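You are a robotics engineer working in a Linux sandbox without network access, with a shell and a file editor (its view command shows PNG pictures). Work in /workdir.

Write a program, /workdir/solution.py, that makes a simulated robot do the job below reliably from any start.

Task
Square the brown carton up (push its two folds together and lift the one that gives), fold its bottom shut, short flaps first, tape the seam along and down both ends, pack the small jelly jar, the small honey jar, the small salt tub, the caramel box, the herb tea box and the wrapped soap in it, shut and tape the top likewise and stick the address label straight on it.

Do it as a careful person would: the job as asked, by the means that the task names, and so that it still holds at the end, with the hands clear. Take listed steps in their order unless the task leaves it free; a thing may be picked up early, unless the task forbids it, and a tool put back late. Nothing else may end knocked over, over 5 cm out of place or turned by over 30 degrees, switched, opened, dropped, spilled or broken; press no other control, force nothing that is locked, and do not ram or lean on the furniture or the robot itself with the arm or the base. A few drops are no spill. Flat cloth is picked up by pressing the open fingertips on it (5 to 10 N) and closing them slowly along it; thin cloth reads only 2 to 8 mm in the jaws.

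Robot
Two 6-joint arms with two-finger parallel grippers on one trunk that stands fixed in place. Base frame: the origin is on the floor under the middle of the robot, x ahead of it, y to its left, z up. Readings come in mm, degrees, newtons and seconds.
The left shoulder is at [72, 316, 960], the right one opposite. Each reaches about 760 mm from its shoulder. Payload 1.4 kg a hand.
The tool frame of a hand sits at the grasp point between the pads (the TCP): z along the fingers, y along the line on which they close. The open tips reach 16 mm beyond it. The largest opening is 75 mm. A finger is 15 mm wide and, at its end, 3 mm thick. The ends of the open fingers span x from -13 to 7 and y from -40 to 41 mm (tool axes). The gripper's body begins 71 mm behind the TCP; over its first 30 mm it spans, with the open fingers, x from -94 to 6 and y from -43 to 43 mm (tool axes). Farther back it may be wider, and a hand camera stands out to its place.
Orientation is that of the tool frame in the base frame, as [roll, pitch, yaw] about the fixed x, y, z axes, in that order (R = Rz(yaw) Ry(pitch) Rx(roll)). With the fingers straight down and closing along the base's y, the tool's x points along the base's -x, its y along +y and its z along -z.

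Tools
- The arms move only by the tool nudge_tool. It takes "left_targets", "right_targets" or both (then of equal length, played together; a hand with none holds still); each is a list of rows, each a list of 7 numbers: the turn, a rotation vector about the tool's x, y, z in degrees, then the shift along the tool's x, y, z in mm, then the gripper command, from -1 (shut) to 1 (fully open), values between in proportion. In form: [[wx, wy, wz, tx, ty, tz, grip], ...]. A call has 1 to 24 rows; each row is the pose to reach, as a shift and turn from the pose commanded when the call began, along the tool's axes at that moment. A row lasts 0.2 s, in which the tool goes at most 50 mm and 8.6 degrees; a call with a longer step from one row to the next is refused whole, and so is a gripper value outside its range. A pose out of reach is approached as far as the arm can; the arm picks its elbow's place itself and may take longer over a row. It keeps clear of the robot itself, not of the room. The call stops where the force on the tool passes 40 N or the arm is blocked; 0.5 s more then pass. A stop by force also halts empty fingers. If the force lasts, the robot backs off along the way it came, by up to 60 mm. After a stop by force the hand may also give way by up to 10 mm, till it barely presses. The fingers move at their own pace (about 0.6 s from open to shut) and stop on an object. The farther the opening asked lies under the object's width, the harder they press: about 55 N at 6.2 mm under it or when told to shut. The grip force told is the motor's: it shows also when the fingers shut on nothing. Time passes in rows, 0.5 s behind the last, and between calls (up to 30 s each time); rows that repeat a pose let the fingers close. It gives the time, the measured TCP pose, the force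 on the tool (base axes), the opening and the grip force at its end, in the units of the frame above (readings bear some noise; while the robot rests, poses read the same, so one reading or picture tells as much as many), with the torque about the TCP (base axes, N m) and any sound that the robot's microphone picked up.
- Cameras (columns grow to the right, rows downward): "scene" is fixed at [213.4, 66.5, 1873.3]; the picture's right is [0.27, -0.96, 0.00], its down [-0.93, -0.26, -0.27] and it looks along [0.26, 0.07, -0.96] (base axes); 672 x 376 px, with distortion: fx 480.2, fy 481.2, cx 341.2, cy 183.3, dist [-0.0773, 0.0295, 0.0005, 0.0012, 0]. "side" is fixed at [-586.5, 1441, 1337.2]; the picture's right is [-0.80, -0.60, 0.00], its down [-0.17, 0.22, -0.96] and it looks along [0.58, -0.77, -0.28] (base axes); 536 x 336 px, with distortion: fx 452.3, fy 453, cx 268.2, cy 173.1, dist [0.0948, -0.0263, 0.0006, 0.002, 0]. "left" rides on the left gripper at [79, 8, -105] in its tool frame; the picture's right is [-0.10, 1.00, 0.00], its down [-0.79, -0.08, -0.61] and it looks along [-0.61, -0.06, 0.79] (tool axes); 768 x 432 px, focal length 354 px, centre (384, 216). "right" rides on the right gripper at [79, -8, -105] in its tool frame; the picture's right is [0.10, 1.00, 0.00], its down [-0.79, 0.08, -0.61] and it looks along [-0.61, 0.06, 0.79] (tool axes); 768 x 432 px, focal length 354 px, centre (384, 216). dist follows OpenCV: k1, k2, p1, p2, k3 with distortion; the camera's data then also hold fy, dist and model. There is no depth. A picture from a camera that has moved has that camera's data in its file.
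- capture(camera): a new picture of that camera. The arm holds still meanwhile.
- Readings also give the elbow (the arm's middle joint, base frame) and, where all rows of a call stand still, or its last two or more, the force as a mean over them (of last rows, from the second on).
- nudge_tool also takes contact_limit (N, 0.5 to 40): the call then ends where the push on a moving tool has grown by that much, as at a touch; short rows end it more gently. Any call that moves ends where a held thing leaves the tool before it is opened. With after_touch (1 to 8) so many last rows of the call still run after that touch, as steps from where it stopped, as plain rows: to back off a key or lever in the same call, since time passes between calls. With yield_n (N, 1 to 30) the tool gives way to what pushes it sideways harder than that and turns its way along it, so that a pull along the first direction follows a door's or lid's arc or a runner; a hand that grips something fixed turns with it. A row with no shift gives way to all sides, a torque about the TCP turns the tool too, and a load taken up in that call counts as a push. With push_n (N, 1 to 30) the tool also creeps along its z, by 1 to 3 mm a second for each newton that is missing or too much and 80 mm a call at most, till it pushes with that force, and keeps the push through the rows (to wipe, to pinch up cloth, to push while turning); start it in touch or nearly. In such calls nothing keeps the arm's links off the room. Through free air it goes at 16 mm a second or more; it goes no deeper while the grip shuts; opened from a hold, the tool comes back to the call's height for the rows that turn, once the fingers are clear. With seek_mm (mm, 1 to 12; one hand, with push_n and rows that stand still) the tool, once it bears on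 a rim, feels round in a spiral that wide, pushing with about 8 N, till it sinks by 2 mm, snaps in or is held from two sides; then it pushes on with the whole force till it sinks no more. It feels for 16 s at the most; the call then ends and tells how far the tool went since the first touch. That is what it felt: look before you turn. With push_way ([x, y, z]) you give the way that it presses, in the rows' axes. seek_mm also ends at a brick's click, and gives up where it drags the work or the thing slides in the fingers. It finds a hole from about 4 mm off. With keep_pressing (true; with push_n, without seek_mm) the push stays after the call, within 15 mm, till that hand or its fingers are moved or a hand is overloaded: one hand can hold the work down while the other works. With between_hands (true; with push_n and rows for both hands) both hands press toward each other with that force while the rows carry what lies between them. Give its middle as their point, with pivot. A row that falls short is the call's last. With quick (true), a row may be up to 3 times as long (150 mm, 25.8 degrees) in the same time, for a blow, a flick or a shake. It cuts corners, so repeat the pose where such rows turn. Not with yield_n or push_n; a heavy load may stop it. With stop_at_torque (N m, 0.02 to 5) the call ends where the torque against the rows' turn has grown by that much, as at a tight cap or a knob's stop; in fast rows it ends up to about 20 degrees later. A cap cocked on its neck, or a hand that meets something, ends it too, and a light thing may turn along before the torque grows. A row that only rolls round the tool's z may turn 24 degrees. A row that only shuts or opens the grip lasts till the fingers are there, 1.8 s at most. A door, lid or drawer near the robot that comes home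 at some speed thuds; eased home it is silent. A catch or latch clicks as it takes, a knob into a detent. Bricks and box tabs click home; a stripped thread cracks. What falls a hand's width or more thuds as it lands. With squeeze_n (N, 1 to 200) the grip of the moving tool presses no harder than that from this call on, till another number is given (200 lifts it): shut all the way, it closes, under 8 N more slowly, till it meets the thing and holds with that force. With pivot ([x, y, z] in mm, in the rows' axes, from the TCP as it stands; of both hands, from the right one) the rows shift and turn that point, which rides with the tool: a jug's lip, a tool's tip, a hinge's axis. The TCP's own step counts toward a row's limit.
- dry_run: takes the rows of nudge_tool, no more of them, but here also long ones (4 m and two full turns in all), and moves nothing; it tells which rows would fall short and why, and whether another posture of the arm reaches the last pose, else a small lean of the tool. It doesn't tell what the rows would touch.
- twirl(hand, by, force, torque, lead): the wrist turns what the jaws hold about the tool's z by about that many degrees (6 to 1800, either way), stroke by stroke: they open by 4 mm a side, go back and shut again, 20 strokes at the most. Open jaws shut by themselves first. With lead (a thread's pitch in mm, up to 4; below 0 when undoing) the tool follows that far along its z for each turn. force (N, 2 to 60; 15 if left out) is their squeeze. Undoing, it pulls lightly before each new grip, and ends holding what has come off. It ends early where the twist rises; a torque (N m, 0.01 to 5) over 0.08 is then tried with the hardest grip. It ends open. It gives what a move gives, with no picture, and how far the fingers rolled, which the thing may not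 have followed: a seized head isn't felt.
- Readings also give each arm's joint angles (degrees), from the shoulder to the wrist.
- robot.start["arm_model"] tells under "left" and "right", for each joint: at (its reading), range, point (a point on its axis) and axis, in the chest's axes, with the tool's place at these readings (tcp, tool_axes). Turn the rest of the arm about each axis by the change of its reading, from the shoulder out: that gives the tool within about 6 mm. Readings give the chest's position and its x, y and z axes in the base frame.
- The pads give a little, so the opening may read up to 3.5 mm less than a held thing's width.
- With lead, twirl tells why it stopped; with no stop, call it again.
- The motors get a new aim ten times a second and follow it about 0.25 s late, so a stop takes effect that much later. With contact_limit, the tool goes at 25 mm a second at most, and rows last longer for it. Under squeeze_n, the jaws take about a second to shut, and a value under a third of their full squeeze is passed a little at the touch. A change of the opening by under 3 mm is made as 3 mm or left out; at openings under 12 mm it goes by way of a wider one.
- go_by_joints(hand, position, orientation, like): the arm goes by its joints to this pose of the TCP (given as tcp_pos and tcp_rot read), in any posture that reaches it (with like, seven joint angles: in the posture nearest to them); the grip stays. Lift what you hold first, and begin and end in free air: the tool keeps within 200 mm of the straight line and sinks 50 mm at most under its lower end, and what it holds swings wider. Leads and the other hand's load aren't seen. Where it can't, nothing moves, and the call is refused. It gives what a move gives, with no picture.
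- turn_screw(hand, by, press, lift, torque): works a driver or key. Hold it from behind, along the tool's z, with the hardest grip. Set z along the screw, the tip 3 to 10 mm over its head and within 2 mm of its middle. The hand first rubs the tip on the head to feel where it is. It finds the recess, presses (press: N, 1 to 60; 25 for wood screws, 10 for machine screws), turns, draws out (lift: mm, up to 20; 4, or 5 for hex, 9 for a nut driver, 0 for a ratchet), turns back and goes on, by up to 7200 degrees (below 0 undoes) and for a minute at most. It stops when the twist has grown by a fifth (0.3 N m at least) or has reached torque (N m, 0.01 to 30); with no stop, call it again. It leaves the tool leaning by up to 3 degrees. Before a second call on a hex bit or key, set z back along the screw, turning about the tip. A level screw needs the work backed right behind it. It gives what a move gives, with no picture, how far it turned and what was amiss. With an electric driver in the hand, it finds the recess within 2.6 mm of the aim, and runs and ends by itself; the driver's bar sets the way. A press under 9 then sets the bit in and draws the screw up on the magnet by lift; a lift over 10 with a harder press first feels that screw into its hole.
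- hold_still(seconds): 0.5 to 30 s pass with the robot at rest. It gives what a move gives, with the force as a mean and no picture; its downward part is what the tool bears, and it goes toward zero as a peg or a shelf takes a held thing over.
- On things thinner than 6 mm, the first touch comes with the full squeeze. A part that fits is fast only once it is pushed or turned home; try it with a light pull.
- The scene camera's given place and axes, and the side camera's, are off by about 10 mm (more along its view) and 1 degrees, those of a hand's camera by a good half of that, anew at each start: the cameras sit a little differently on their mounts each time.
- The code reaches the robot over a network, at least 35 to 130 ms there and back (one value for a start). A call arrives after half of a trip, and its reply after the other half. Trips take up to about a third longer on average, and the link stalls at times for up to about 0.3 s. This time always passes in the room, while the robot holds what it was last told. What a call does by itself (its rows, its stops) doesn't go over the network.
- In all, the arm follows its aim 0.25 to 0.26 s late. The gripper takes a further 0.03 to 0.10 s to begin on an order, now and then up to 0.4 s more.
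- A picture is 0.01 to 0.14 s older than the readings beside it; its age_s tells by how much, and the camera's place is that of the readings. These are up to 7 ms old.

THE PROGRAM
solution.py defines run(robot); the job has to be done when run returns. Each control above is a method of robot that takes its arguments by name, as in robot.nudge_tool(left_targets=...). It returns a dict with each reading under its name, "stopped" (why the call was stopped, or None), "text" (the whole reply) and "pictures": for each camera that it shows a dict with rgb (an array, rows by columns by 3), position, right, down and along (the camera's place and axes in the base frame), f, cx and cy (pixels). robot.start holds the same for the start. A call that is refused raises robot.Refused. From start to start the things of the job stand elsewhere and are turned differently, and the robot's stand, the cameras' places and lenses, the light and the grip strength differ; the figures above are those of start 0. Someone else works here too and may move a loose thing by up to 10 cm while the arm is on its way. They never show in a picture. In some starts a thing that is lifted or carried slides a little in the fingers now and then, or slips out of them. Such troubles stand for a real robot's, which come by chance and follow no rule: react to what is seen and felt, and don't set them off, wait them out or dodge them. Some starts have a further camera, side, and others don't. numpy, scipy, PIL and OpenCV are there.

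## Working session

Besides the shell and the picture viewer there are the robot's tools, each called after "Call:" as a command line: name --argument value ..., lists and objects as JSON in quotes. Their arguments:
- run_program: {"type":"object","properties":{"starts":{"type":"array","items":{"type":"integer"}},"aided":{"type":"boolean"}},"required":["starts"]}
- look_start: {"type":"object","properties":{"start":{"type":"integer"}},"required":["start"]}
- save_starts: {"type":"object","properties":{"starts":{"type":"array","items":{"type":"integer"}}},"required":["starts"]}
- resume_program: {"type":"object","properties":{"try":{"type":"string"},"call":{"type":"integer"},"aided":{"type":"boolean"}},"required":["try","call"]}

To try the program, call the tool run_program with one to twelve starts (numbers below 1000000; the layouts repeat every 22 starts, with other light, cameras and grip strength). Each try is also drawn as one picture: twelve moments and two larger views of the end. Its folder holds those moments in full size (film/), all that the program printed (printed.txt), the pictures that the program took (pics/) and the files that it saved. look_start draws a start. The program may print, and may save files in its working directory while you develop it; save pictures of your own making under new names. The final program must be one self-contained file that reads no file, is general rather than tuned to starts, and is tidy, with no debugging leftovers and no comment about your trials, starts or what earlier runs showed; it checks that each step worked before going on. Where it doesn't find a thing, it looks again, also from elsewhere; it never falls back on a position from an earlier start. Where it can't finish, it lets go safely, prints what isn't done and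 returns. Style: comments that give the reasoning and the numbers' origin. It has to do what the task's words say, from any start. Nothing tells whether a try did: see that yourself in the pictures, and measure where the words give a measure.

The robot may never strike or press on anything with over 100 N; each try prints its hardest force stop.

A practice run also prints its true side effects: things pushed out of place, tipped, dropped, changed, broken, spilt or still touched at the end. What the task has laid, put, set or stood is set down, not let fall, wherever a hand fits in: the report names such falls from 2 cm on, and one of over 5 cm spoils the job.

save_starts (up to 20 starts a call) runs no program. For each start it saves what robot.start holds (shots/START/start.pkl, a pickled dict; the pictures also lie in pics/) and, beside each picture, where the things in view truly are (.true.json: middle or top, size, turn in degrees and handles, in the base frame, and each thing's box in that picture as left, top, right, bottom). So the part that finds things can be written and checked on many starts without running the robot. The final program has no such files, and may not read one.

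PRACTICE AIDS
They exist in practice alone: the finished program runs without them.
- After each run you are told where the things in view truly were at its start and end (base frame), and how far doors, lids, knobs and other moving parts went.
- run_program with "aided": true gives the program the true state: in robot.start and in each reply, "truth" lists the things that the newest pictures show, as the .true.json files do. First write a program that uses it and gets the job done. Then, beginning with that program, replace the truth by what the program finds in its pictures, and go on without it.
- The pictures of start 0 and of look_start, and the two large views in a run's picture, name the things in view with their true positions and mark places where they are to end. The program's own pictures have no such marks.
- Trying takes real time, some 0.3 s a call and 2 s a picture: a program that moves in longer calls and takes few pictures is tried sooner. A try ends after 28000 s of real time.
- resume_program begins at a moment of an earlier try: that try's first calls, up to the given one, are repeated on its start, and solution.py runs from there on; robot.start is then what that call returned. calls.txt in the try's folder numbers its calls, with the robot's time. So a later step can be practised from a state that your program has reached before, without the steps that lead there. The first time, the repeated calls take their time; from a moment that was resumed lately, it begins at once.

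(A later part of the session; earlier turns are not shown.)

```bash
cd /workdir; cat dev/m.py; cat dev/ed.py; cat dev/l1.sh; cat dev/sm.sh; cat src/z_run.py; cat dev/hooks.py
```

```text
def s_long(bot):
    fold_long(bot)
def s_home(bot):
    return_gun(bot); rest(bot)
def s_open(bot):
    square_up(bot)
DEV["rolllog"]=1
DSTEPS=[('survey',s_survey),('open',square_up),('stand',stand_on_flaps),
 ('fold',fold_short),('long',s_long),('seal',lambda b:seal(b,b.places['bottom'])),('turn',turn_over),('pack',pack),
 ('slide',lambda b:slide(b,b.places['folding top']-4*Z)),('fold2',fold_short),('long2',s_long),('seal2',lambda b:seal(b,b.places['top'])),('label',stick_label),('home',s_home)]
def run(robot): stages(robot,DSTEPS)
def sub(f,a,b):
    f='/workdir/src/'+f+'.py' if '/' not in f else f
    s=open(f).read(); assert s.count(a)==1,(f,a[:60],s.count(a)); open(f,'w').write(s.replace(a,b))
def cut(f,a,b,new):
    """replaces from a up to (not including) b; b None = end"""
    f='/workdir/src/'+f+'.py' if '/' not in f else f
    s=open(f).read(); assert s.count(a)==1,(f,a[:60],s.count(a)); i=s.index(a); j=len(s) if b is None else s.index(b,i+1)
    open(f,'w').write(s[:i]+new+s[j:])
#!/bin/bash
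# l1.sh run start from-pattern [to-pattern]
sed -n "/${3:-.}/,/${4:-^ZZZ}/p" /workdir/runs/${1}_start${2}/log.txt | sed -E 's/\[ +/[/g; s/ +/ /g; s/\. / /g; s/\.\]/]/g; s/ sc [0-9.]+//; s/ err None//; s/ cpu [0-9.]+//; s/ c \[[^;]*;//; s/ tilt None//; s/<[a-z_]+//; s/ [a-z]+=0\b//g; s/ [a-z]+=-0\b//g; s/^(#[0-9]+) t[0-9]+/\1/' | cut -c1-170
#!/bin/bash
# summary of a run: last stage, failure, oddities
for f in /workdir/runs/${1}*/log.txt; do d=$(dirname $f); echo "== $(basename $d) $(grep CKPT $f | tail -1 | cut -d' ' -f2,4,6) $(grep FAILED $f | cut -c1-150)"; grep -E '^ *(tape [0-9]|label [TF]|!)' $f | sed -E 's/ +/ /g' | cut -c1-100 | head -${2:-6}; done
# =====================================================================================
# The job
# =====================================================================================
def shut_bottom(bot):
    stand_on_flaps(bot)
    fold(bot)


def shut_top(bot):
    slide(bot, bot.places['folding top'] - 4 * Z)
    fold(bot)


STEPS = (('finding the things', lambda bot: survey(bot, look_round(bot))),
         ('squaring the carton up', square_up),
         ('folding its bottom shut', shut_bottom),
         ('taping the bottom', lambda bot: seal(bot, bot.places['bottom'])),
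         ('turning the carton over', turn_over),
         ('packing it', pack),
         ('folding its top shut', shut_top),
         ('taping the top', lambda bot: seal(bot, bot.places['top'])),
         ('sticking the label on', stick_label),
         ('putting the tape gun back', return_gun))


def let_go_of_all(bot):
    """Ends all pushes, sets down what the hands hold, and draws them off whatever they touch."""
    bot.move_both(*[(*arm.pose(), None, 0 * X) for arm in bot.arms], rows=4)
    for arm in bot.arms:
        if arm.held is not None and arm.load:
            if bot.gun not in bot.things and arm is bot.right:
                put_gun(bot)
            else:
                put_aside(bot, arm, packing_zone(bot))
        else:
            bot.move(arm, grip=max(arm.grip, opening(30)))
            back = arm.aim[0] - arm.aim[1][:, 2] * 60
            bot.move(arm, back, arm.reaching(arm.aim[1], back), step=20)


def attempt(bot, step):
    """Runs a step, and tells what kept it from being done."""
    try:
        step(bot)
    except (Failed, bot.robot.Refused) as trouble:
        return str(trouble)


def run(robot):
    bot = Bot(robot)
    for i, (_, step) in enumerate(STEPS):
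        if trouble := attempt(bot, step):
            print(f'Stopped: {trouble}. Not done: ' + ', '.join(name for name, _ in STEPS[i:]) + '.')
            attempt(bot, let_go_of_all)
            attempt(bot, return_gun)
            break
    attempt(bot, rest)
# ---------------- dev hooks (never in the final file) ----------------
import pickle,glob,sys,time,os,json,traceback
np.set_printoptions(precision=1,suppress=True,linewidth=200)
_log=open('log.txt','w',buffering=1) if os.path.basename(os.getcwd())[:3].isdigit() else sys.stdout
def LOG(*a): print(*a,file=_log)
DEV={'n':0,'truth':{},'tn':{},'pics':[]}
_call=Bot.call
def _c(self,name,**kw):
    r=_call(self,name,**kw); DEV['n']+=1
    if name=='capture':
        for t in r.get('truth',[]): DEV['truth'][t['name']]=t; DEV['tn'][t['name']]=DEV['n']
        DEV['pics'].append(dict(n=DEV['n'],cam=kw['camera'],pic={k:v for k,v in r['pictures'][kw['camera']].items() if k!='rgb'},r=dict({k:v for k,v in self.reading.items() if k not in('pictures','text','arm_model')},truth=r.get('truth',[])),
            arms={a.name:{k:(np.copy(getattr(a,k)) if k in('lag','error') else getattr(a,k)) for k in('lag','error','load','push','held')} for a in self.arms},scene_error=self.scene_error.copy(),stage=DEV.get('stage'),things=[(type(t).__name__,t.name,getattr(t,'state',None),None if t.x is None else np.copy(t.x)) for t in self.things]))
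    if name=='go_by_joints': a=getattr(self,kw['hand']); LOG('      anchored',((a.joints()-a.goal)/STICTION).round(1),round(r['clock']))
    ex=[l for l in r['text'].split('\n') if any(w in l for w in('heard','leant','out of reach','slip','left the'))]
    if ex and ex[0].endswith('heard: rip') and not r.get('stopped'): LOG('   r rip')
    elif r.get('stopped') or ex: LOG('   !',DEV['n'],r.get('stopped') or '',' '.join(ex).replace('out of reach, approached as far as the arm can','')[:150])
    return r
Bot.call=_c
def _who():
    f=sys._getframe(2); o=[]
    while f and len(o)<2:
        if f.f_code.co_name not in('move','move_both','creep','play','_p','<listcomp>','<dictcomp>','<lambda>'): o.append(f'{f.f_code.co_name}')
        f=f.f_back
    return '<'.join(o)
_play=Bot.play
QUIET=('guide','swing')
def _p(self,plans,**kw):
    clear={a:self.clearance(a,np.array([r[0] for r in pl]),(pl[-1][1]+1)*37.5,self.room+[b for t in self.things if t.x is not None and t.name in('instruction board','label') for b in t.blocks()],True).min() for a,pl in plans.items()}
    ok=_play(self,plans,**kw)
    if _who().startswith('go<'):
        for a in plans:
            d=(a.joints()-a.goal)/STICTION
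            if abs(d).max()>2.5: LOG('      dq',d.round(1))
    if _who().split('<')[0] not in QUIET: LOG(f"#{DEV['n']} t{self.reading['clock']:.0f} {_who()}",*[f"| {a.name[0]} {a.at(TIP).round().astype(int)} e{(a.pose()[0]-a.aim[0]).round().astype(int)} f{a.felt(a.push[1] if a.push is not None else TIP).round(1)} g{a.gap:.0f}"+(f' CLEAR{clear[a]:.0f}' if clear[a]<5 else '') for a in plans])
    elif DEV.get('rolllog',0):
        R=self.right; M=rot(Z,self.carton.x[2]); LOG('   r',DEV['n'],roller(self).round(),'e',((R.at(ROLLER_IN_HAND)-R.aim[0]-R.aim[1]@ROLLER_IN_HAND)@M).round(),'p',(R.pushing@M).round(),'L',((self.left.at(TIP)-self.carton.top)@M).round())
    return ok
Bot.play=_p
NAMES={'herb tea box':'herb tea box','jelly jar':'small jelly jar','salt tub':'small salt tub','caramel box':'caramel box','honey jar':'small honey jar','soap':'wrapped soap','label':'address label','tape gun':'red tape gun'}
def err(t,T):
    u=T.get(NAMES.get(t.name))
    if t.name=='flat carton' and 'brown carton' in T: u=T['brown carton']; return t.x-np.r_[(V(*u['centre'])+toward(u['yaw'])*75)[:2],u['yaw']]
    if u is None or t.x is None: return None
    if t.name=='tape gun': return np.r_[t.x[:2]-u['handles'][0][:2],wrap(t.x[2]-u['yaw'])]
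    if t.name=='label': return np.r_[t.x[:2]-u['centre'][:2],wrap(t.x[2]-u['yaw']-90)]
    return np.r_[t.x[:2]-u['centre'][:2],0 if t.round else wrap(t.x[2]-u['yaw'],90 if 'tea' in t.name else 180)]
def ctruth(fresh=3):
    T={k:t for k,t in DEV['truth'].items() if DEV['tn'][k]>DEV['n']-fresh}; o=''
    for k in ('brown carton','brown carton inside'):
        if k in T: t=T[k]; o+=f" {k[6:7]}{k[13:15]} {[int(v) for v in t.get('centre',t.get('top'))]} yaw {t.get('yaw')} tilt {t.get('tilt')};"
    for k,t in sorted(T.items(),key=lambda kt:kt[0].split()[::-1]):
        if 'now' in t: o+=' '+''.join(w[0] for w in k.split()[2:4])+f"={t['now']:.0f}"
    return o
def st(bot,cam='scene'): bot.call('capture',camera=cam); LOG('      TRUE',ctruth(1))
def save(bot,name):
    robot,bot.robot,r=bot.robot,None,bot.reading; bot.reading=None
    pickle.dump((DEV['n'],r['clock'],r['left_tcp_pos'],r['right_tcp_pos'],DEV['truth']),open(f'ck_{name}.key','wb'))
    arms=[{k:v for k,v in a.__dict__.items() if k!='bot'} for a in bot.arms]
    def flat(v):
        if isinstance(v,Thing): return ('THING',id(v),type(v).__name__,{k:(('FN',x.__name__) if callable(x) else x) for k,x in v.__dict__.items()})
        if isinstance(v,Arm): return ('ARM',v.name)
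        return [flat(x) for x in v] if isinstance(v,list) else v
    pickle.dump((arms,{k:flat(v) for k,v in bot.__dict__.items() if k not in('left','right','arms','robot','reading')}),open(f'ck_{name}.pkl','wb'))
    bot.robot,bot.reading=robot,r; LOG(f'CKPT {name} call {DEV["n"]} t {r["clock"]:.0f}')
def load(bot,f):
    arms,rest_=pickle.load(open(f,'rb')); made={}
    for a,d in zip(bot.arms,arms): a.__dict__.update(d)
    def un(v):
        if isinstance(v,tuple) and len(v) and isinstance(v[0],str):
            if v[0]=='FN': return globals()[v[1]]
            if v[0]=='ARM': return getattr(bot,v[1])
            if v[0]=='THING':
                if v[1] not in made: t=made[v[1]]=object.__new__(globals()[v[2]]); t.__dict__.update({k:un(x) for k,x in v[3].items()})
                return made[v[1]]
        return [un(x) for x in v] if isinstance(v,list) else v
    bot.__dict__.update({k:un(v) for k,v in rest_.items()})
    if not bot.greys: bot.greys={k:[V(95,90,86)] for k in('left','right','scene')}
def restore(bot):
    r=bot.reading
    if r['clock']<1: return None
    for f in sorted(sorted(glob.glob('/workdir/runs/*/ck_*.key'))[::-1],key=lambda f:round(abs(pickle.load(open(f,'rb'))[1]-r['clock']),1)):
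        n,c,l,rr,T=pickle.load(open(f,'rb'))
        if abs(c-r['clock'])<1.5 and norm(V(*l)-r['left_tcp_pos'])<1 and norm(V(*rr)-r['right_tcp_pos'])<1:
            load(bot,f[:-3]+'pkl'); DEV['n']=n; DEV['truth']=T; DEV['tn']={k:-99 for k in T}; LOG('restored',f); return os.path.basename(f)[3:-4]
    raise Exception('no checkpoint')
def stages(robot,steps):
    bot=Bot(robot); at=restore(bot)
    try:
        for name,f in steps:
            if at and name!=at: continue
            at=None; DEV['stage']=name; save(bot,name); f(bot)
        save(bot,'end'); print('DONE',round(bot.reading['clock']))
    except Exception as e:
        LOG('FAILED',DEV['stage'],traceback.format_exc()[-900:] if not isinstance(e,Failed) else e); print('FAILED',DEV['stage'],repr(e)[:200])
    pickle.dump(DEV['pics'],open('pics.pkl','wb'))
def report(bot):
    for t in bot.things:
        e=err(t,DEV['truth']); LOG('   ',t.name,None if t.x is None else t.x.round(),'err',e,round(t.support,2),t.found)

_follow=follow
def follow(bot,thing,*cams):
    t0=time.process_time(); d=_follow(bot,thing,*cams)
    LOG(f'    saw {thing.name} {thing.x.round()} moved {d:.0f} sup {thing.support:.2f}/{thing.found} cpu {time.process_time()-t0:.1f} err',err(thing,DEV['truth']),ctruth(len(cams)) if isinstance(thing,Carton) else ''); return d
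_glance=glance
def glance(bot,*cams):
    x=bot.carton.x; ok=_glance(bot,*cams); t=bot.carton; LOG(f'    glance {t.x.round()} moved {norm(t.x[:2]-x[:2]):.0f} sup {t.support:.2f}/{t.found}',ctruth(len(cams))); return ok
def s_survey(bot):
    survey(bot,look_round(bot)); report(bot); LOG('fence',bot.fence,'edge',bot.edge,bot.scene_error)
def gt(bot):
    bot.call('capture',camera='scene'); g=DEV['truth'].get('red tape gun'); c=bot.carton; _,a,n,_=c.placed(c.x); M=np.c_[a,n,Z]
    LOG('      roller',((bot.right.at(ROLLER_IN_HAND)-c.top)@M).round(),'f',(bot.right.felt(ROLLER_IN_HAND)@M).round(),'gun',groller(g,c,M) if DEV['tn'].get('red tape gun')==DEV['n'] else '',ctruth(1).split('cin')[-1][:62])

def groller(g,c,M):
    h=V(*g['handles'][0]); d=unit(V(*g['centre'])-h); w=unit(np.cross(d@M*V(1,0,1)@M.T,Z)); w=M[:,1]*1.0
    u=rot(w,11)@d; v=rot(w,-90)@u
    return 'true',((h+235*u-33*v-c.top)@M).round().tolist(),g['tilt']

def tt(bot,step):
    if not DEV.get('turnlog'): return
    L,R=bot.arms; m=local(bot.carton.x,V(step[0],0,step[1])); M=rot(Z,bot.carton.x[2])
    bot.call('capture',camera='scene'); T=DEV['truth']; t=T.get('brown carton',{}); u=T.get('brown carton inside',{}); d=(V(*u['top'])-V(*t['centre']))@M
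    LOG([int(v) for v in step],'L',((L.at(TIP)-m)@M).round(),'R',((R.at(PAD)-m)@M).round(),'wall',((V(*t['centre'])-m)@M).round() if DEV['tn']['brown carton']==DEV['n'] else '',round(np.degrees(np.arctan2(d[0],d[2]))) if DEV['tn']['brown carton inside']==DEV['n'] else '')

def it(bot):
    if not hasattr(bot.robot,'capture'): return
    bot.call('capture',camera='scene'); T=DEV['truth']; u=T.get('brown carton inside'); M=rot(Z,bot.carton.x[2])
    LOG('      ITEMS cin',u['top'],*[f"{k[:5]}{((V(*t['centre'])-u['top'])@M).round().astype(int)} t{t.get('tilt')}" for k,n in NAMES.items() for t in [T.get(n)] if t and DEV['tn'][n]==DEV['n'] and norm(V(*t['centre'])-u['top'])<170])

def lt(bot,*cams):
    if not hasattr(bot.robot,'capture'): return
    for c in cams or ('scene',): bot.call('capture',camera=c)
    T=DEV['truth']; t=T['address label']; c=bot.carton; M=rot(Z,c.x[2]); LOG('      LABEL',DEV['n']-DEV['tn']['address label'],t['centre'],((V(*t['centre'])-c.top)@M).round(),round(wrap(t['yaw']+90-T.get('brown carton',{'yaw':0})['yaw'],180)),t['tilt'],t['foot_top_z'],bot.heard); bot.heard=''
```

```bash
cd /workdir; cat src/e_survey.py; sed -n 1,175p src/d_things.py
```

```text
# =====================================================================================
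# Looking round. The hands take pictures of the flat carton from very different postures:
# as it must come out at one place in all of them, they tell each arm's errors.
# =====================================================================================
# Postures of the right hand, which the left one takes mirrored: TCP, then lean ahead, lean aside, spin, yaw.
REST = (240, -330, 990, 5, 0, 0, 0)
NEAR, FAR = (310, -350, 975, -6, 0, 0, -8), (400, -320, 960, 5, 10, -35, 0)
WIDE, WIDE_FAR = (310, -500, 990, 0, 0, 0, -35), (420, -480, 980, 10, 0, -20, -20)  # the left side has no fence
SIDEWAYS, AHEAD, ROLLED = (350, -290, 935, 0, 40, 30, 0), (290, -300, 980, 40, -10, 20, 0), (340, -300, 950, 40, 20, 100, 0)
ACROSS, OVER, BEYOND = (350, -30, 910, 30, 40, -30, 0), (330, -40, 920, 20, -20, 30, 0), (490, -40, 950, 40, 10, 90, 0)
WATCH = (300, -240, 1000, 25, 0, 0, 48)  # shows the middle of the table and doesn't hide it from above
ASIDE = (300, -335, 1000, 25, 0, 0, 56)  # the same, and clear of the other hand with the carton
ROUND = ((WIDE, NEAR), (WIDE_FAR, FAR), (SIDEWAYS, ACROSS), (ROLLED, OVER), (ROLLED, BEYOND), (AHEAD, ROLLED),
         (OVER, ROLLED), (BEYOND, AHEAD), (ACROSS, SIDEWAYS), (NEAR, REST))


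def posture(arm, numbers):
    x, y, z, ahead, aside, spin, yaw = numbers
    return V(x, y * arm.side, z), tool(ahead, aside * arm.side, spin * arm.side, yaw * arm.side)


def rest(bot, *arms, grip=None):
    """Takes the hands out of the way of the work and of the scene camera."""
    for arm in arms or bot.arms:
        if norm(arm.aim[0] - posture(arm, REST)[0]) > 5:
            bot.go(arm, *posture(arm, REST), grip)


def look_round(bot):
    views = []
    for pair in ((REST, REST),) + ROUND:
        moved = [arm for arm, new in zip(bot.arms, pair) if norm(arm.aim[0] - posture(arm, new)[0]) > 5]
        bot.move_both(*[(*posture(arm, new), 1) for arm, new in zip(bot.arms, pair)], by_joints=True)
        views += [bot.look(arm) for arm in moved + [None] * (not views)]
    return views


def calibrate(bot, views, things, reaches):
    fit(views, things, bot.things, reaches, calibrate=True)
    for view in views:
        view.place()


def rough_errors(arm, views, sheet):
    """Draws errors at random, ever nearer to the best so far: the fit needs the sheet within 30 px to begin with."""
    rims = [rim(185 + out, 127 + out, 10) for out in (-30, -12, 12, 30)]
    points, signs = local(sheet.x, np.concatenate(rims)), np.repeat((1, 1, -1, -1), len(rims[0]))
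    random = np.random.default_rng(0)

    def merit(error):
        for view in views:
            view.eye, view.axes = view.pose(error)
        total, count = sightings(views, card, points)
        return signs @ (total - count / 2) - norm((error - arm.usual) / arm.spread) ** 2

    for scale in (0.7, 0.5, 0.4, 0.3, 0.2):
        arm.error[:] = max([arm.error, *arm.error + scale * arm.spread * random.normal(size=(50, len(arm.error)))], key=merit)


def survey(bot, views):
    for arm in bot.arms:
        find_mount(arm, [v for v in views if v.arm is arm])
    for view in views:
        view.place()
    bot.carton = Sheet()
    poses = grid(np.arange(250, 720, 12), np.arange(-350, 400, 12), Sheet.yaws)
    score = bot.carton.search(views[:5], poses)
    if score.max() < 0.25:
        raise Failed('the flat carton is not to be seen')
    bot.carton.x = poses[score.argmax()]
    bot.things = [bot.carton]
    fit([view for view in views if not view.arm], bot.things, reaches=(12, 8, 5))
    for arm in bot.arms:
        rough_errors(arm, [view for view in views if view.arm is arm], bot.carton)
    calibrate(bot, views, bot.things, (30, 20, 12))
    calibrate(bot, views, bot.things, (8, 5, 3))
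    bot.board, bot.gun, bot.label, bot.items = Board(), Gun(), Label(), [Item(name) for name in GOODS]
    bot.fence = find_fence(views)
    bot.room.append(block((600, bot.fence - 100, 1000), (900, 100, 1000)))
    for thing in [bot.board, bot.gun, bot.label] + bot.items:
        locate(bot, views, thing)
        bot.things.append(thing)
    calibrate(bot, views, [t for t in bot.things if t is not bot.board and t.x is not None], (4, 3, 3))
    for thing in bot.things:
        if thing.x is None and thing is not bot.board:
            look_for(bot, thing, views, bot.arms)
    # The table reaches at least as near to the robot as what lies on it.
    bot.edge = min(corners(bot.carton.blocks()[0])[:, 0].min() + 15, min(item.p[0] for item in bot.items) - 30)


def watch(bot, *arms, where=WATCH):
    """Takes the hands to where they see the work."""
    for arm in arms:
        if norm(arm.aim[0] - posture(arm, where)[0]) > 5:
            bot.go(arm, *posture(arm, where), 1)


def look_for(bot, thing, views, arms):
    """Searches for a thing with more and more pictures from these arms: for what is carried, on the whole table."""
    for pair in ((WATCH, WATCH), (WIDE, NEAR), (WIDE_FAR, FAR), (SIDEWAYS, ACROSS)):
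        for arm in arms:
            bot.go(arm, *posture(arm, pair[arm is bot.right]), 1)
        views = views + [bot.look(camera) for camera in (None, *arms)]
        if locate(bot, views, thing, None if isinstance(thing, (Item, Gun)) else thing.x, 230):
            return
    raise Failed(f'the {thing.name} is not to be seen')


def follow(bot, thing, *cameras):
    """Finds a thing afresh, as it may have been moved, and tells how far.

    A camera is an arm, or None for the scene. If the arms had to go and look for it, the answer is infinite.
    """
    before = thing.x
    views = [bot.look(camera) for camera in cameras]
    if not thing.confirm(views, bot.things, before[:3]) or thing.support < 0.57:
        thing.x = before
        views += [bot.look(camera) for camera in (None, *bot.arms) if camera not in cameras]
        if not locate(bot, views, thing, before):
            look_for(bot, thing, [], [arm for arm in cameras if arm])
            return np.inf
    return norm(thing.x[:2] - before[:2])


def glance(bot, *cameras):
    """Follows the carton while a hand partly hides it, and tells whether it could.

    With so little outline a fit may settle beside the truth, so it is begun from several poses.
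    """
    carton, before, views, fits = bot.carton, bot.carton.x, [bot.look(camera) for camera in cameras], []
    for shift in np.r_[[0 * X], np.diag((14, 14, 9)), -np.diag((14, 14, 9))]:
        carton.x = before
        fits.append((carton.confirm(views, bot.things, before[:3] + rot(Z, before[2]) @ shift), carton.support, carton.x))
    good, carton.support, x = max(fits, key=lambda found: found[:2])
    carton.x = x if good else before
    return good


def recognise(bot, *cartons):
    """Looks which of these ways the carton stands, each with its likely place, the expected one first. Gives the pictures."""
    watch(bot, *bot.arms)
    views = [bot.look(camera) for camera in (None, *bot.arms)]

    def merit(carton):
        bot.things[0] = bot.carton = carton
        return locate(bot, views, carton, carton.x) * carton.support

    merits = [merit(cartons[0])]
    if merits[0] < 0.75:
        merits += [merit(carton) - 0.05 for carton in cartons[1:]]
    bot.things[0] = bot.carton = cartons[np.argmax(merits)]
    LOG('    recognise', bot.carton.state, np.round(merits, 2).tolist(), bot.carton.x.round())
    if max(merits) <= 0:
        look_for(bot, bot.carton, views, bot.arms)
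    return views


def hover(bot, thing, poses, also=(), within=20):
    """Takes hands to their poses(), which depend on where the thing is, and looks from there until it has stayed put.

    poses() gives {arm: (place, tool axes, grip, the point of the tool)}.
    """
    settled = False
    for _ in range(5):
        for arm, (*pose, point) in poses().items():
            bot.go(arm, *pose, point=point)
        before = thing.x
        if settled or follow(bot, thing, None, *poses(), *also) < within:
            return
        settled = norm(thing.x[:2] - before[:2]) < 10  # it is there, but only to be made out from farther off
    raise Failed(f'the {thing.name} does not stay in its place')
# =====================================================================================
# The things of the job. Sizes are measured; colour classes take
# warm = (r - b) / sum, green = (2 g - r - b) / sum and the brightness, all against the table.
# =====================================================================================
def card(warm, green, bright):
    return ramp(warm, 0.04, 0.18)


def lit_card(warm, green, bright):
    return np.clip(warm * bright / 0.22, 0, 1.3)


def brown(warm, green, bright):
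    return np.minimum(ramp(warm, 0.05, 0.11), ramp(abs(green), 0.11, 0.07))


def vivid(warm, green, bright):
    return ramp(np.hypot(warm, green), 0.03, 0.17)


def grey(warm, green, bright):
    return np.minimum(ramp(np.hypot(warm, green), 0.07, 0.035), ramp(bright, 1.7, 1.3))


def gold(warm, green, bright):
    return np.minimum(ramp(warm, 0.07, 0.13), ramp(green, 0.045, 0.085))


def amber(warm, green, bright):
    return np.minimum(ramp(warm, 0.15, 0.25), ramp(green, -0.03, 0.01))


def orange(warm, green, bright):
    return np.minimum(ramp(warm, 0.22, 0.3), ramp(abs(green + 0.07), 0.09, 0.05))


def red(warm, green, bright):
    return ramp(green, -0.12, -0.22)


def blue(warm, green, bright):
    return ramp(warm, -0.05, -0.16)


def leaf(warm, green, bright):
    return ramp(green - warm, 0.03, 0.13)


def white(warm, green, bright):
    return np.minimum(ramp(bright, 0.95, 1.65), ramp(np.hypot(warm, green), 0.13, 0.07))


def dark(warm, green, bright):
    return np.minimum(ramp(bright, 0.9, 0.7), ramp(warm, 0.0, -0.06))


LONG, SHORT, FLAP, CARD = 220.0, 150.0, 76.0, 4.0
HALF = SHORT / 2 + CARD  # from the seam to a long wall's outside
RIM = {'a': 47.0, 'n': 50.5}  # the flaps' creases over the walls' middle: short and long flaps
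FLAPS = ('a+', 'a-', 'n+', 'n-')


class Carton(Thing):
    """x: the walls' middle (2), the long walls' heading, the walls' angle (90 is square), 4 flap angles.

    a runs along the long walls and n across them; a flap is named by the side that it hangs on.
    Lying on a long wall or on end, it has the flaps at work toward the robot; otherwise they are on top.
    """
    reaches, enough = (20, 14, 10, 7, 5, 3), (0.55, 60)

    def __init__(self, x, state, taped=False):
        super().__init__('carton', card, np.array(x, float))
        self.state = state  # 'lying', 'on flaps', 'on end' or 'upright'
        self.taped = taped  # whether the flaps at work are

    @property
    def spread(self):
        """Tape fixes the flaps, and with them the walls' angle."""
        return V(25, 25, 10, 0.1 if self.taped or self.state in ('on end', 'upright') else 10, *[0.1 if self.taped else 6] * 4)

    def placed(self, x):
        """The middle and the axes: along the long walls, across them, toward the flaps at work."""
        a = toward(x[2])
        if self.state == 'lying':
            return V(x[0], x[1], TABLE + CARD + SHORT / 2 * sind(x[3])), a, Z, np.cross(a, Z)
        if self.state == 'on end':
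            return V(x[0], x[1], TABLE + CARD + LONG / 2), Z, np.cross(Z, a), -a
        return V(x[0], x[1], TABLE + RIM['n'] + (FLAP if self.state == 'on flaps' else CARD)), a, np.cross(Z, a), Z

    def panels(self, x):
        """Blocks for the walls, the flaps at work and the other flaps."""
        middle, a, n, w = self.placed(x)
        d = n * sind(x[3]) + a * cosd(x[3])
        walls, flaps, lower = [], [], []
        for key, angle in zip(FLAPS, x[4:]):
            sign, rim = (1 if key[1] == '+' else -1), RIM[key[0]]
            run, length, shift = (d, SHORT, a * LONG / 2) if key[0] == 'a' else (a, LONG, d * SHORT / 2)
            out = np.cross(run, w)
            out = out * np.sign(out @ shift) * sign
            wall = middle + sign * shift + out * CARD / 2
            walls.append(block(wall, (length / 2, rim, CARD / 2), np.c_[run, w, out]))
            for group, up, t in ((flaps, w, angle), (lower, -w, 90 * (self.state in ('on end', 'upright')))):
                reach, face = up * cosd(t) - out * sind(t), up * sind(t) + out * cosd(t)
                hinge = wall + up * rim - out * CARD / 2
                group.append(block(hinge + reach * FLAP / 2 + face * CARD / 2,
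                                   (length / 2 - 3, FLAP / 2, CARD / 2), np.c_[run, reach, face]))
        return walls, flaps, lower

    def parts(self, x):
        return [corners(b) for group in self.panels(x) for b in group]

    def blocks(self):
        return sum(self.panels(self.x), [])

    @property
    def yaws(self):
        return self.x[2] + np.arange(-48, 49, 8)

    def search(self, views, poses):
        """Scores poses by how much more card than anything else the carton's hull covers in the pictures."""
        hull = np.concatenate(self.parts(np.r_[0, 0, 0, self.x[3:]])) - Z * TABLE
        hull, score = hull[ConvexHull(hull.round(-1)).vertices], np.zeros(len(poses))
        along = toward(poses[:, 2])[:, None]
        hulls = poses[:, None] * LEVEL + along * hull[:, :1] + np.cross(Z, along) * hull[:, 1:2] + Z * (TABLE + hull[:, 2:])
        for view in views:
            gain = cv2.resize((view.map(card) / FULL - 0.5) * (view.hidden == 0), None, fx=1 / 8, fy=1 / 8, interpolation=cv2.INTER_AREA)
            pixels, depth = view.project(hulls)
            area = (view.K[0, 0] * 200 / 8 / max(300, norm(self.p - view.eye))) ** 2
            for i in np.nonzero(depth.min(1) > 20)[0]:
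                mask = np.zeros(gain.shape, np.uint8)
                fill(mask, (pixels[i] - 3.5) / 8)
                score[i] += gain[mask > 0].sum() / area
        return score

    def cover(self, views, flap, angle):
        """How much more card than anything else its outline would hold with one flap at this angle, in square cm."""
        total, parts = 0, self.parts(np.where(np.arange(8) == 4 + FLAPS.index(flap), angle, self.x))
        for view in views:
            mask = np.zeros(view.hidden.shape, np.uint8)
            for pixels, depth in map(view.project, parts):
                if depth.min() > 20:
                    fill(mask, pixels)
            gains = view.map(card)[(mask > 0) & (view.hidden == 0)] / FULL - 0.5
            total += gains.sum() * (norm(self.top - view.eye) / view.K[0, 0] / 10) ** 2
        return total

    @property
    def top(self):
        """The middle of the face that the shut flaps make."""
        return self.placed(self.x)[0] + Z * (RIM['n'] + 2)

    def expect(self, **angles):
        """Sets flap angles, named far (a+), near (a-), left (n+) and right (n-)."""
        for name, angle in angles.items():
            self.x[4 + ('far', 'near', 'left', 'right').index(name)] = angle


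class Sheet(Thing):
    """The upper faces of the flat carton. Its cut edges lie in shadow, so these give the sharper outline."""
    spread = V(40, 40, 10)
    reaches, enough = (20, 14, 8, 5, 3), (0.3, 60)
    yaws = np.arange(-150, -29, 6)

    def __init__(self, x=None):
        super().__init__('flat carton', lit_card, x)

    def parts(self, x):
        a = toward(x[2])  # to the right; the short wall lies on the left and slopes down to its fold
        faces = []
        for u0, u1, w0, w1 in ((-185, -35, -47, 47), (-35, 185, -50.5, 50.5), (-182, -39, 47, 123),
                               (-182, -39, -123, -47), (-31, 181, 50.5, 126.5), (-31, 181, -126.5, -50.5)):
            faces.append(np.array([V(x[0], x[1], TABLE + 13 + min(u + 35, 0) * 0.035) + a * u + np.cross(Z, a) * w
                                   for u in (u0, u1) for w in (w0, w1)]))
        return faces
```

```bash
cd /workdir; diff src_107/h_fold.py src/h_fold.py | head -120; grep -n "" src/g_open.py | sed -n 205,331p | cut -d: -f2-
```

```text
63c63
<     Tells whether they are, give or take the 7 mm by which an arm's place is in doubt, and the first one has card under it.
---
>     Tells whether they are, give or take the 7 mm by which an arm's place is in doubt, and have card under them.
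68,69c68,69
<     first = next(iter(heights))
<     return first.felt(heights[first][0])[2] < -2 and all(arm.at(point)[2] <= height + 7 for arm, (point, height) in heights.items())
---
>     return all(arm.at(point)[2] <= height + 7 and arm.felt(point)[2] < -least
>                for (arm, (point, height)), least in zip(heights.items(), (2, 0)))
141c141
<               R: R.plan([(stop + Z * 30, None, None, 0 * X), (on_flap(carton, 'a+', 40, 60, 6),)], TIP, rows=2)})
---
>               R: R.plan([(stop + Z * 30, None, None, 0 * X), (on_flap(carton, 'a+', 40, 55, 6),)], TIP, rows=2)})
159c159
<               R: R.plan([(on_flap(carton, 'a+', 45, 60, 6),)], TIP, rows=2)})
---
>               R: R.plan([(on_flap(carton, 'a+', 45, 54, 6),)], TIP, rows=2)})
163c163
<                   R: R.steer((on_flap(carton, 'a+', angle, 60), None, None, -4 * Z * (angle > 70)))})
---
>                   R: R.steer((on_flap(carton, 'a+', angle, 54), None, None, -4.5 * Z * (angle > 70)))})
181a182,184
>     if L.behind > 25:
>         return False
>     bot.move(L, force=-4 * Z, point=heel(0))  # against the twisted flap, which would tip the empty carton
209c212
<     bot.go(R, plough(carton, key, A, 0, along)[0] + Z * 35 + crease(carton, key)[1] * 12, A, -1, point=TIP)
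---
>     bot.go(R, plough(carton, key, A, 0, along)[0] + Z * 35 + crease(carton, key)[1] * 15, A, -1, point=TIP)
213c216
<     bot.move(R, hinge + run * along + out * 18 + Z * 60, point=TIP, step=25)
---
>     bot.move(R, hinge + run * along + out * 21 + Z * 60, point=TIP, step=25)
237c240,243
<     """Opens the left hand on its long flap and draws it off bit by bit, so that a caught fingertip can work free."""
---
>     """Opens the left hand on its long flap and draws it off bit by bit, so that a caught fingertip can work free.
> 
>     The inner finger stays where it is, or it would come down on the near flap and drag the carton along.
>     """
239c245,246
<     bot.move(L, grip=opening(gap), force=0 * X)
---
>     place, A = L.at(heel(L.gap)) + Z * 4, L.pose()[1]
>     bot.play({L: sum((L.plan([(place, A, opening(g), 0 * X)], heel(g), rows=1) for g in np.linspace(max(L.gap, 13), gap, 3)), [])})
241c248
<         bot.move(L, L.aim[0] - L.aim[1][:, 2] * length)
---
>         bot.move(L, L.aim[0] - A[:, 2] * length)
248c255
<     carton.expect(right=92, left=30)
---
>     carton.expect(right=92, left=24)
252,253c259,262
<     glance(bot, None, L)
<     bend_long(bot, L, 28)
---
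>     if not glance(bot, None, L):
>         watch(bot, L)
>         follow(bot, carton, None, L)
>     bend_long(bot, L, 22)
317c326
<     """Let go, folded long flaps rest at about 50 degrees. One that still stands shows in the outline, and is bent again."""
---
>     """Let go, folded long flaps rest at 50 degrees or more. One that stands higher shows in the outline, and is bent again."""
322,325c331,334
<         gains = {key: carton.cover(views, key, 8) - carton.cover(views, key, 70 if key[0] == 'a' else 52) for key in FLAPS}
<         LOG('   standing', np.round(list(gains.values())))
<         angles = {bot.right: 50 * (gains['n-'] < 6), bot.left: 50 * (gains['n+'] < 6)}
<         if all(angles.values()):
---
>         angles = {arm: 0 if carton.cover(views, key, 8) > carton.cover(views, key, 52) + 7 else carton.x[4 + FLAPS.index(key)]
>                   for arm, key in zip(bot.arms, ('n+', 'n-'))}
>         LOG('   standing', np.round(list(angles.values())))
>         if min(angles.values()) > 42:
327d335
<         carton.expect(left=angles[bot.left], right=angles[bot.right])
329c337
<             bend_long(bot, arm, angles[arm])
---
>             bend_long(bot, arm, angles[arm] if angles[arm] > 42 else max(0, angles[arm] - 12))
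337d344
<     check_fold(bot)
        lift(bot, L, R)
        return False
    for step in ((75, 5), (90, 4), (100, 3)):
        raise_fold(*step)
    # The card springs back to about 50 degrees. From there the open fingers cap the corner and press it right over.
    bot.play({R: R.plan([(corner(angle) + 4 * a - 10 * Z, None, None, 0 * X) for angle in (85, 70, 55, 40)]
                        + [(corner(40) + 30 * a + 40 * Z,)], TIP, step=15)})
    bot.move(R, corner(48) + 30 * a + 40 * Z, tool(15, 35, yaw=yaw), 1, point=CAP)
    bot.move(R, corner(48) + 4 * a + 4 * Z, point=CAP, step=15)
    for angle, force in ((60, 5), (75, 4), (90, 3)):
        push(angle, force, 4 * a + 4 * Z, point=CAP)
    bot.play({L: L.plan([(None, None, None, a - Z)], TIP, rows=4),
              R: R.plan([(corner(105) + 4 * a + 4 * Z, None, None, -a - 7 * Z)], CAP, rows=4)})
    clear = stop - a * 90 + Z * 130
    bot.move(L, clear, L.reaching(tool(5, -30, yaw=yaw), clear, point=TIP), force=0 * X, point=TIP)
    bot.play({R: R.plan([(corner(angle) + 4 * a + 4 * Z, tool(22, 35, yaw=yaw), None, -8 * Z) for angle in (120, 135)],
                        CAP, step=10)})
    bot.call('hold_still', seconds=15)  # the creases take a set with time
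    bot.play({R: R.plan([(corner(angle) + 4 * a + 4 * Z, None, None, 0 * X) for angle in (120, 105, 90)]
                        + [(corner(85) + 50 * a + 60 * Z,)], CAP, step=10)})
    recognise(bot, Carton((*(stop + a * (LONG / 2 + 12))[:2], sheet.x[2], 80, 0, 0, 0, 0), 'lying'), sheet)
    return bot.carton is not sheet


def square_up(bot):
    choose_places(bot)
    make_gun_handy(bot)
    choose_flat_place(bot)
    LOG('places', bot.flat_place, *bot.places.values(), bot.gun.x.round(), bot.gun_home)
    for most in (24, 22, 26, 24):  # newtons; the creases differ, and much more counts as a blocked arm
        drag(bot)
        if open_tube(bot, most):
            return
    raise Failed('the carton did not open')


def seize_flap(bot, arm):
    carton = bot.carton
    watch(bot, bot.other(arm), where=ASIDE)
    for _ in range(3):
        hover(bot, carton, lambda: {arm: (*flap_way(carton, arm.side)[0], 0.2, 0 * X)}, [bot.other(arm)])
        *way, grip = flap_way(carton, arm.side)
        if bot.play({arm: arm.plan(way)}) and bot.move(arm, *grip, step=12):
            bot.play({arm: arm.plan([(None, None, -1)])}, squeeze_n=200)
            if 1 < arm.gap < 8:
                return
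        let_go(bot, arm)
    raise Failed('the flap was missed')


def let_go(bot, arm):
    """Opens the fingers on a flap and draws them off it."""
    bot.move(arm, grip=0, force=0 * X)
    clear = arm.aim[0] + bot.carton.placed(bot.carton.x)[3] * 50
    bot.move(arm, clear, arm.reaching(arm.aim[1], clear), step=25)


def stand(bot, arm, place, state):
    """The hand takes a flap and swings the carton to this place, with the flaps at work on top. It keeps its hold."""
    seize_flap(bot, arm)
    carton = bot.carton
    (grip, R), middle = flap_grip(carton, arm.side), carton.placed(carton.x)[0]
    arm.load = 1.2, R.T @ (middle - grip)
    goal = Carton(np.r_[place, carton.x[3:]], state)
    turn, ways = rotvec(flap_grip(goal, arm.side)[1] @ R.T), []
    end, bulk = goal.placed(goal.x)[0], np.concatenate(carton.parts(carton.x)) - middle
    for t in np.linspace(0, 1, 6):
        T = rv(turn * t)
        p = (middle + (end - middle) * t) * LEVEL + Z * (TABLE + 25 - 15 * t - (bulk @ T[2]).min())
        ways.append((p + T @ (grip - middle), T @ R))
    swung = bot.play({arm: arm.plan(ways, step=25, turn=5)})
    arm.load = None
    if swung and arm.gap > 1:
        bot.move(arm, end + T @ (grip - middle) - Z * 3, step=8)
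        bot.move(arm, *arm.pose())  # wherever it has come down, the hand neither carries nor presses it
        bot.things[0] = bot.carton = goal
        return True
    bot.move(arm, grip=0)
    bot.move(arm, arm.aim[0] - arm.aim[1][:, 2] * 45, step=15)
    recognise(bot, carton, goal)
    return False


def push_off(bot):
    """Where the lying carton leaves the left hand no room before the robot's body, its left end is pushed ahead."""
    L, carton = bot.left, bot.carton
    for _ in range(3):
        q = L.reach(*(V(*part) for part in zip(*flap_way(carton, -1))))[0]
        lack = 12 - (distance(L.balls(q, 45)[0], bot.room[:1]) - L.balls(q, 45)[1]).min()
        if lack < 4:
            return
        middle, a, _, out = carton.placed(carton.x)
        edge = middle - a * 90 + out * (RIM['n'] + FLAP) + Z * (HALF - 10)  # of the upper long flap
        bot.go(L, edge + out * 25 + Z * 50, tool(15), -1, point=TIP)
        bot.move(L, edge + out * 25, point=TIP, step=25)
        bot.creep(L, [(edge + out * (6 - (lack + 6) * t), None, None, 0 * X) for t in (0, .5, 1, 1)], most=4)
        bot.play({L: L.plan([(edge + out * 25, None, None, 0 * X), (edge + out * 25 + Z * 90,)], TIP)})
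        follow(bot, carton, None, *bot.arms)


def stand_on_flaps(bot):
    """Ends with the near flap in the left hand. Folding turns the carton by about 4 degrees, which is allowed for."""
    place = bot.places['folding bottom'] - 4 * Z
    for _ in range(3):
        if bot.carton.state != 'lying':
            return slide(bot, place)
        push_off(bot)
        if stand(bot, bot.left, place, 'on flaps'):
            return
    raise Failed('the carton could not be stood up')


def slide(bot, place):
    """The left hand takes the near flap and slides the carton to this place, which takes up to 5 N when it is full."""
    L, carton = bot.left, bot.carton
    seize_flap(bot, L)
    for _ in range(4):
        change = place - carton.x[:3]
        if norm(change * V(1, 1, 4)) < 20:
            return
        (p, R), middle = L.pose(), carton.p
        bot.creep(L, [(middle + change * LEVEL * t + T @ (p - middle), T @ R, None, 0 * X)
                      for t in np.linspace(0, 1, 3 + int(norm(change * V(1, 1, 4)) / 15))[1:]
                      for T in [rot(Z, change[2] * t)]], 0 * X, most=8, rows=2)
        bot.move(L, *L.pose(), force=0 * X)
        carton.x[:3] = place
        follow(bot, carton, None, bot.right)
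```

```bash
cd /workdir; bash dev/l1.sh 108 47 "CKPT slide" | head -120
```

```text
CKPT slide call 728 t 994
#729 go | r [306 -327 985] e[1 0 -2] f[-0.5 -0.2 2.3] g75
#730 go | l [341 18 931] e[-1 0 0] f[-0.3 -0.3 0.8] g45
 saw carton [457 6 -31 90 3 10 12 7] moved 4 sup 0.86/366 cin [457, 6, 728] yaw 149.0; rb=90 bt=3 ft=3 rt=1 bw=90 rw=90
#734 seize_flap | l [342 15 931] e[-1 -1 0] f[-0.5 0.2 0.2] g45
#735 seize_flap | l [343 15 881] e[0 -1 6] f[-0.4 -1.1 -1.4] g45
#736 seize_flap | l [343 15 881] e[0 -2 6] f[-0.2 -0.9 -0.9] g4
#737 slide | l [353 7 882] e[3 0 1] f[-1.8 -0.6 -2.9] g4
#738 slide | l [360 0 882] e[4 1 1] f[-2.5 -1.1 -3.3] g4
#739 slide | l [365 -7 881] e[3 0 1] f[-3.2 -1.1 -3.3] g4
#740 slide | l [370 -15 881] e[1 0 0] f[-3.6 -0.9 -3 ] g4
#741 slide | l [375 -22 881] e[0 0 0] f[-3.7 -0.7 -3 ] g4
#742 slide | l [380 -28 881] e[-1 1 0] f[-3.5 -1 -3.2] g4
#743 slide | l [386 -36 881] e[-2 0 0] f[-3.4 -0.8 -3.1] g4
#744 slide | l [386 -36 881] e[0 0 -1] f[-0.1 -0.7 -0.9] g4
 saw carton [506 -50 -36 90 2 6 8 1] moved 8 sup 0.94/187 cin [504, -55, 728] yaw 145.0; fb=90 rb=90 ft=4 rt=2 bw=90 rw=90
CKPT fold2 call 746 t 1012
#747 go | r [623 -133 941] e[-1 1 0] f[1.4 0.2 -0.8] g0
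 saw carton [503 -56 -36 90 0 6 5 1] moved 7 sup 0.77/123 cin [504, -55, 728] yaw 145.0; rb=90 ft=4 rt=2 lw=90 rw=90
#750 fold_far | r [617 -138 879] e[-2 1 -7] f[-0.2 -0.2 0.9] g0
#751 fold_far | r [603 -132 882] e[-3 -3 -4] f[-2 0.4 1.9] g0 | l [387 -36 881] e[1 0 0] f[0.7 -0.3 -0.5] g4
#752 fold_far | r [602 -132 884] e[9 -11 -2] f[-6 1.8 3.2] g0 | l [387 -35 881] e[1 1 -1] f[1.2 -1.2 -0.7] g4
#753 fold_far | r [598 -129 891] e[15 -17 8] f[-9.4 4 3.6] g0 | l [387 -34 881] e[1 3 0] f[3.2 -2.2 -0.6] g4
#754 fold_far | r [595 -129 891] e[24 -24 16] f[-13.5 7.3 4 ] g0 | l [385 -31 880] e[-1 5 -1] f[5.4 -4.2 -0.7] g4
#755 fold_far | r [610 -130 878] e[3 0 8] f[1.8 0.6 -2.8] g0 | l [386 -34 882] e[0 2 1] f[-1.1 -0.2 -0.4] g3
#756 go | r [621 -141 942] e[0 -1 0] f[0.2 0.1 -0.8] g0
 saw carton [500 -58 -38 90 -2 6 1 1] moved 5 sup 0.78/130 cin [503, -54, 729] yaw 144.0; rb=90 ft=4 lt=2 rt=2 lw=90 rw=90
#759 fold_far | r [610 -148 878] e[-1 -1 -8] f[-0.7 0 2.2] g0
#760 fold_far | r [596 -140 883] e[-3 -3 -3] f[-2.1 0.6 2.1] g0 | l [387 -34 883] e[1 2 1] f[0.7 -0.7 -0.6] g3
#761 fold_far | r [596 -139 884] e[8 -12 -1] f[-5.6 2.2 3.3] g0 | l [386 -34 882] e[1 2 1] f[0.9 -1.5 -0.4] g3
#762 fold_far | r [591 -136 890] e[15 -17 8] f[-9.2 4.9 3.5] g0 | l [386 -32 882] e[0 4 0] f[3 -2.9 -0.7] g3
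#763 fold_far | r [590 -135 891] e[24 -25 16] f[-13.7 7.7 4.5] g0 | l [384 -30 880] e[-2 6 -2] f[5.5 -4.8 -0.5] g4
#764 fold_far | r [604 -139 879] e[4 -1 8] f[2 0.6 -3.7] g0 | l [386 -34 883] e[0 2 1] f[-1 -0.6 -0.5] g3
#765 go | r [612 -150 938] e[-1 -2 -4] f[-0.9 -0.5 0.5] g0
 saw carton [501 -60 -37 90 0 6 1 1] moved 2 sup 0.75/125 cin [503, -54, 729] yaw 143.0; rb=90 ft=4 lt=2 rt=2 lw=90 rw=90
#768 fold_far | r [613 -148 887] e[0 -2 0] f[1.7 0.2 -2 ] g0
#769 fold_far | r [602 -141 878] e[0 -4 -8] f[-2.3 1.1 1.6] g0 | l [386 -34 883] e[0 3 1] f[-0.5 -1.3 -0.5] g3
#770 fold_far | r [598 -138 884] e[8 -10 -2] f[-5.7 2.7 2.7] g0 | l [386 -33 882] e[0 3 1] f[1.4 -1.9 -0.3] g3
#771 fold_far | r [594 -136 889] e[16 -17 7] f[-10.1 4.8 4 ] g0 | l [386 -32 882] e[0 5 1] f[3.6 -3.4 -0.8] g3
#772 fold_far | r [591 -135 890] e[23 -24 14] f[-15.7 7.4 5.9] g0 | l [384 -30 881] e[-2 6 0] f[6.4 -5 -0.6] g4
#773 fold_far | r [606 -138 879] e[3 -1 8] f[1.8 0.5 -3.1] g0 | l [387 -34 883] e[1 2 2] f[-1 -0.7 -0.5] g3
#774 go | r [616 -148 942] e[0 0 0] f[0.2 0.2 -0.7] g0
 saw carton [503 -61 -38 90 2 6 2 1] moved 2 sup 0.89/124 cin [503, -54, 729] yaw 143.0; rb=90 ft=4 lt=2 rt=2 lw=90 rw=90
#777 fold_far | r [615 -149 889] e[0 0 2] f[2.3 0.6 -2.9] g0
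#778 fold_far | r [603 -143 877] e[0 -4 -9] f[-1.9 0.9 1.5] g0 | l [387 -34 883] e[1 3 2] f[-0.7 -1.4 -0.6] g3
#779 fold_far | r [597 -139 884] e[6 -9 -2] f[-5.8 2.1 2.7] g0 | l [387 -33 883] e[1 3 2] f[1.4 -2 -0.4] g3
#780 fold_far | r [595 -138 887] e[16 -17 4] f[-9.8 4.4 4.5] g0 | l [387 -32 882] e[1 5 1] f[3 -3.1 -0.6] g3
#781 fold_far | r [590 -136 890] e[21 -23 14] f[-13.9 7.2 5.3] g0 | l [384 -29 881] e[-2 7 0] f[6.4 -5.2 -0.8] g4
#782 fold_far | r [606 -139 876] e[2 0 6] f[1.6 0.4 -2.4] g0 | l [386 -33 884] e[0 4 3] f[-1.1 -0.8 -0.6] g3
FAILED fold2 the far flap did not fold
```

```bash
cd /workdir; for f in runs/10[0-8]*/log.txt; do awk -v F=$f '/CKPT fold2/{p=1} /bend_near/{if(p){print F, n, s; p=0}} /FAILED/{if(p){print F,"FAIL",n,s;p=0}} /saw carton/{if(p){n++; if(n==1){s=$0; sub(/.*;/,"",s)}}} ' $f; done
```

```text
runs/102_start11/log.txt 1  rb=90 bt=-2 ft=-1 lt=0 rt=2 lw=88 rw=88
runs/107_start23/log.txt 1  rb=90 bt=-2 ft=-1 lt=0 rt=2 lw=88 rw=88
runs/107_start35/log.txt 1  rb=90 bt=-1 ft=-1 lt=0 rt=2 lw=88 rw=88
runs/107_start36/log.txt 1  rb=90 bt=-2 ft=-1 lt=1 rt=2 lw=88 rw=88
runs/107_start39/log.txt 1  rb=90 bt=-2 ft=-1 lt=0 rt=2 bw=92 lw=88 rw=88
runs/107_start40/log.txt 1  rb=90 bt=-3 ft=-0 lt=1 rt=4 lw=88 rw=88
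runs/107_start42/log.txt 1  rb=90 bt=-2 ft=-1 lt=1 rt=4 bw=92 lw=88 rw=88
runs/107_start43/log.txt 1  rb=90 bt=-1 ft=-0 lt=1 rt=5 lw=88 rw=88
runs/108_start26/log.txt 1  rb=90 bt=-2 ft=-0 lt=1 rt=2 lw=88 rw=88
runs/108_start41/log.txt 1  rb=90 bt=-0 ft=-0 lt=1 rt=2 lw=88 rw=88
runs/108_start46/log.txt 1  rb=90 bt=-1 ft=-1 lt=1 rt=4 lw=90 rw=90
runs/108_start47/log.txt FAIL 4  rb=90 bt=0 ft=4 lt=0 rt=2 lw=90 rw=90
runs/108_start49/log.txt 1  rb=90 bt=-2 ft=0 lt=1 rt=5 lw=88 rw=88
runs/108_start50/log.txt 1  rb=90 bt=-0 ft=-1 lt=1 rt=5 lw=87 rw=87
runs/108_start51/log.txt 1  rb=90 bt=-1 ft=-1 lt=1 rt=3 lw=87 rw=87
```

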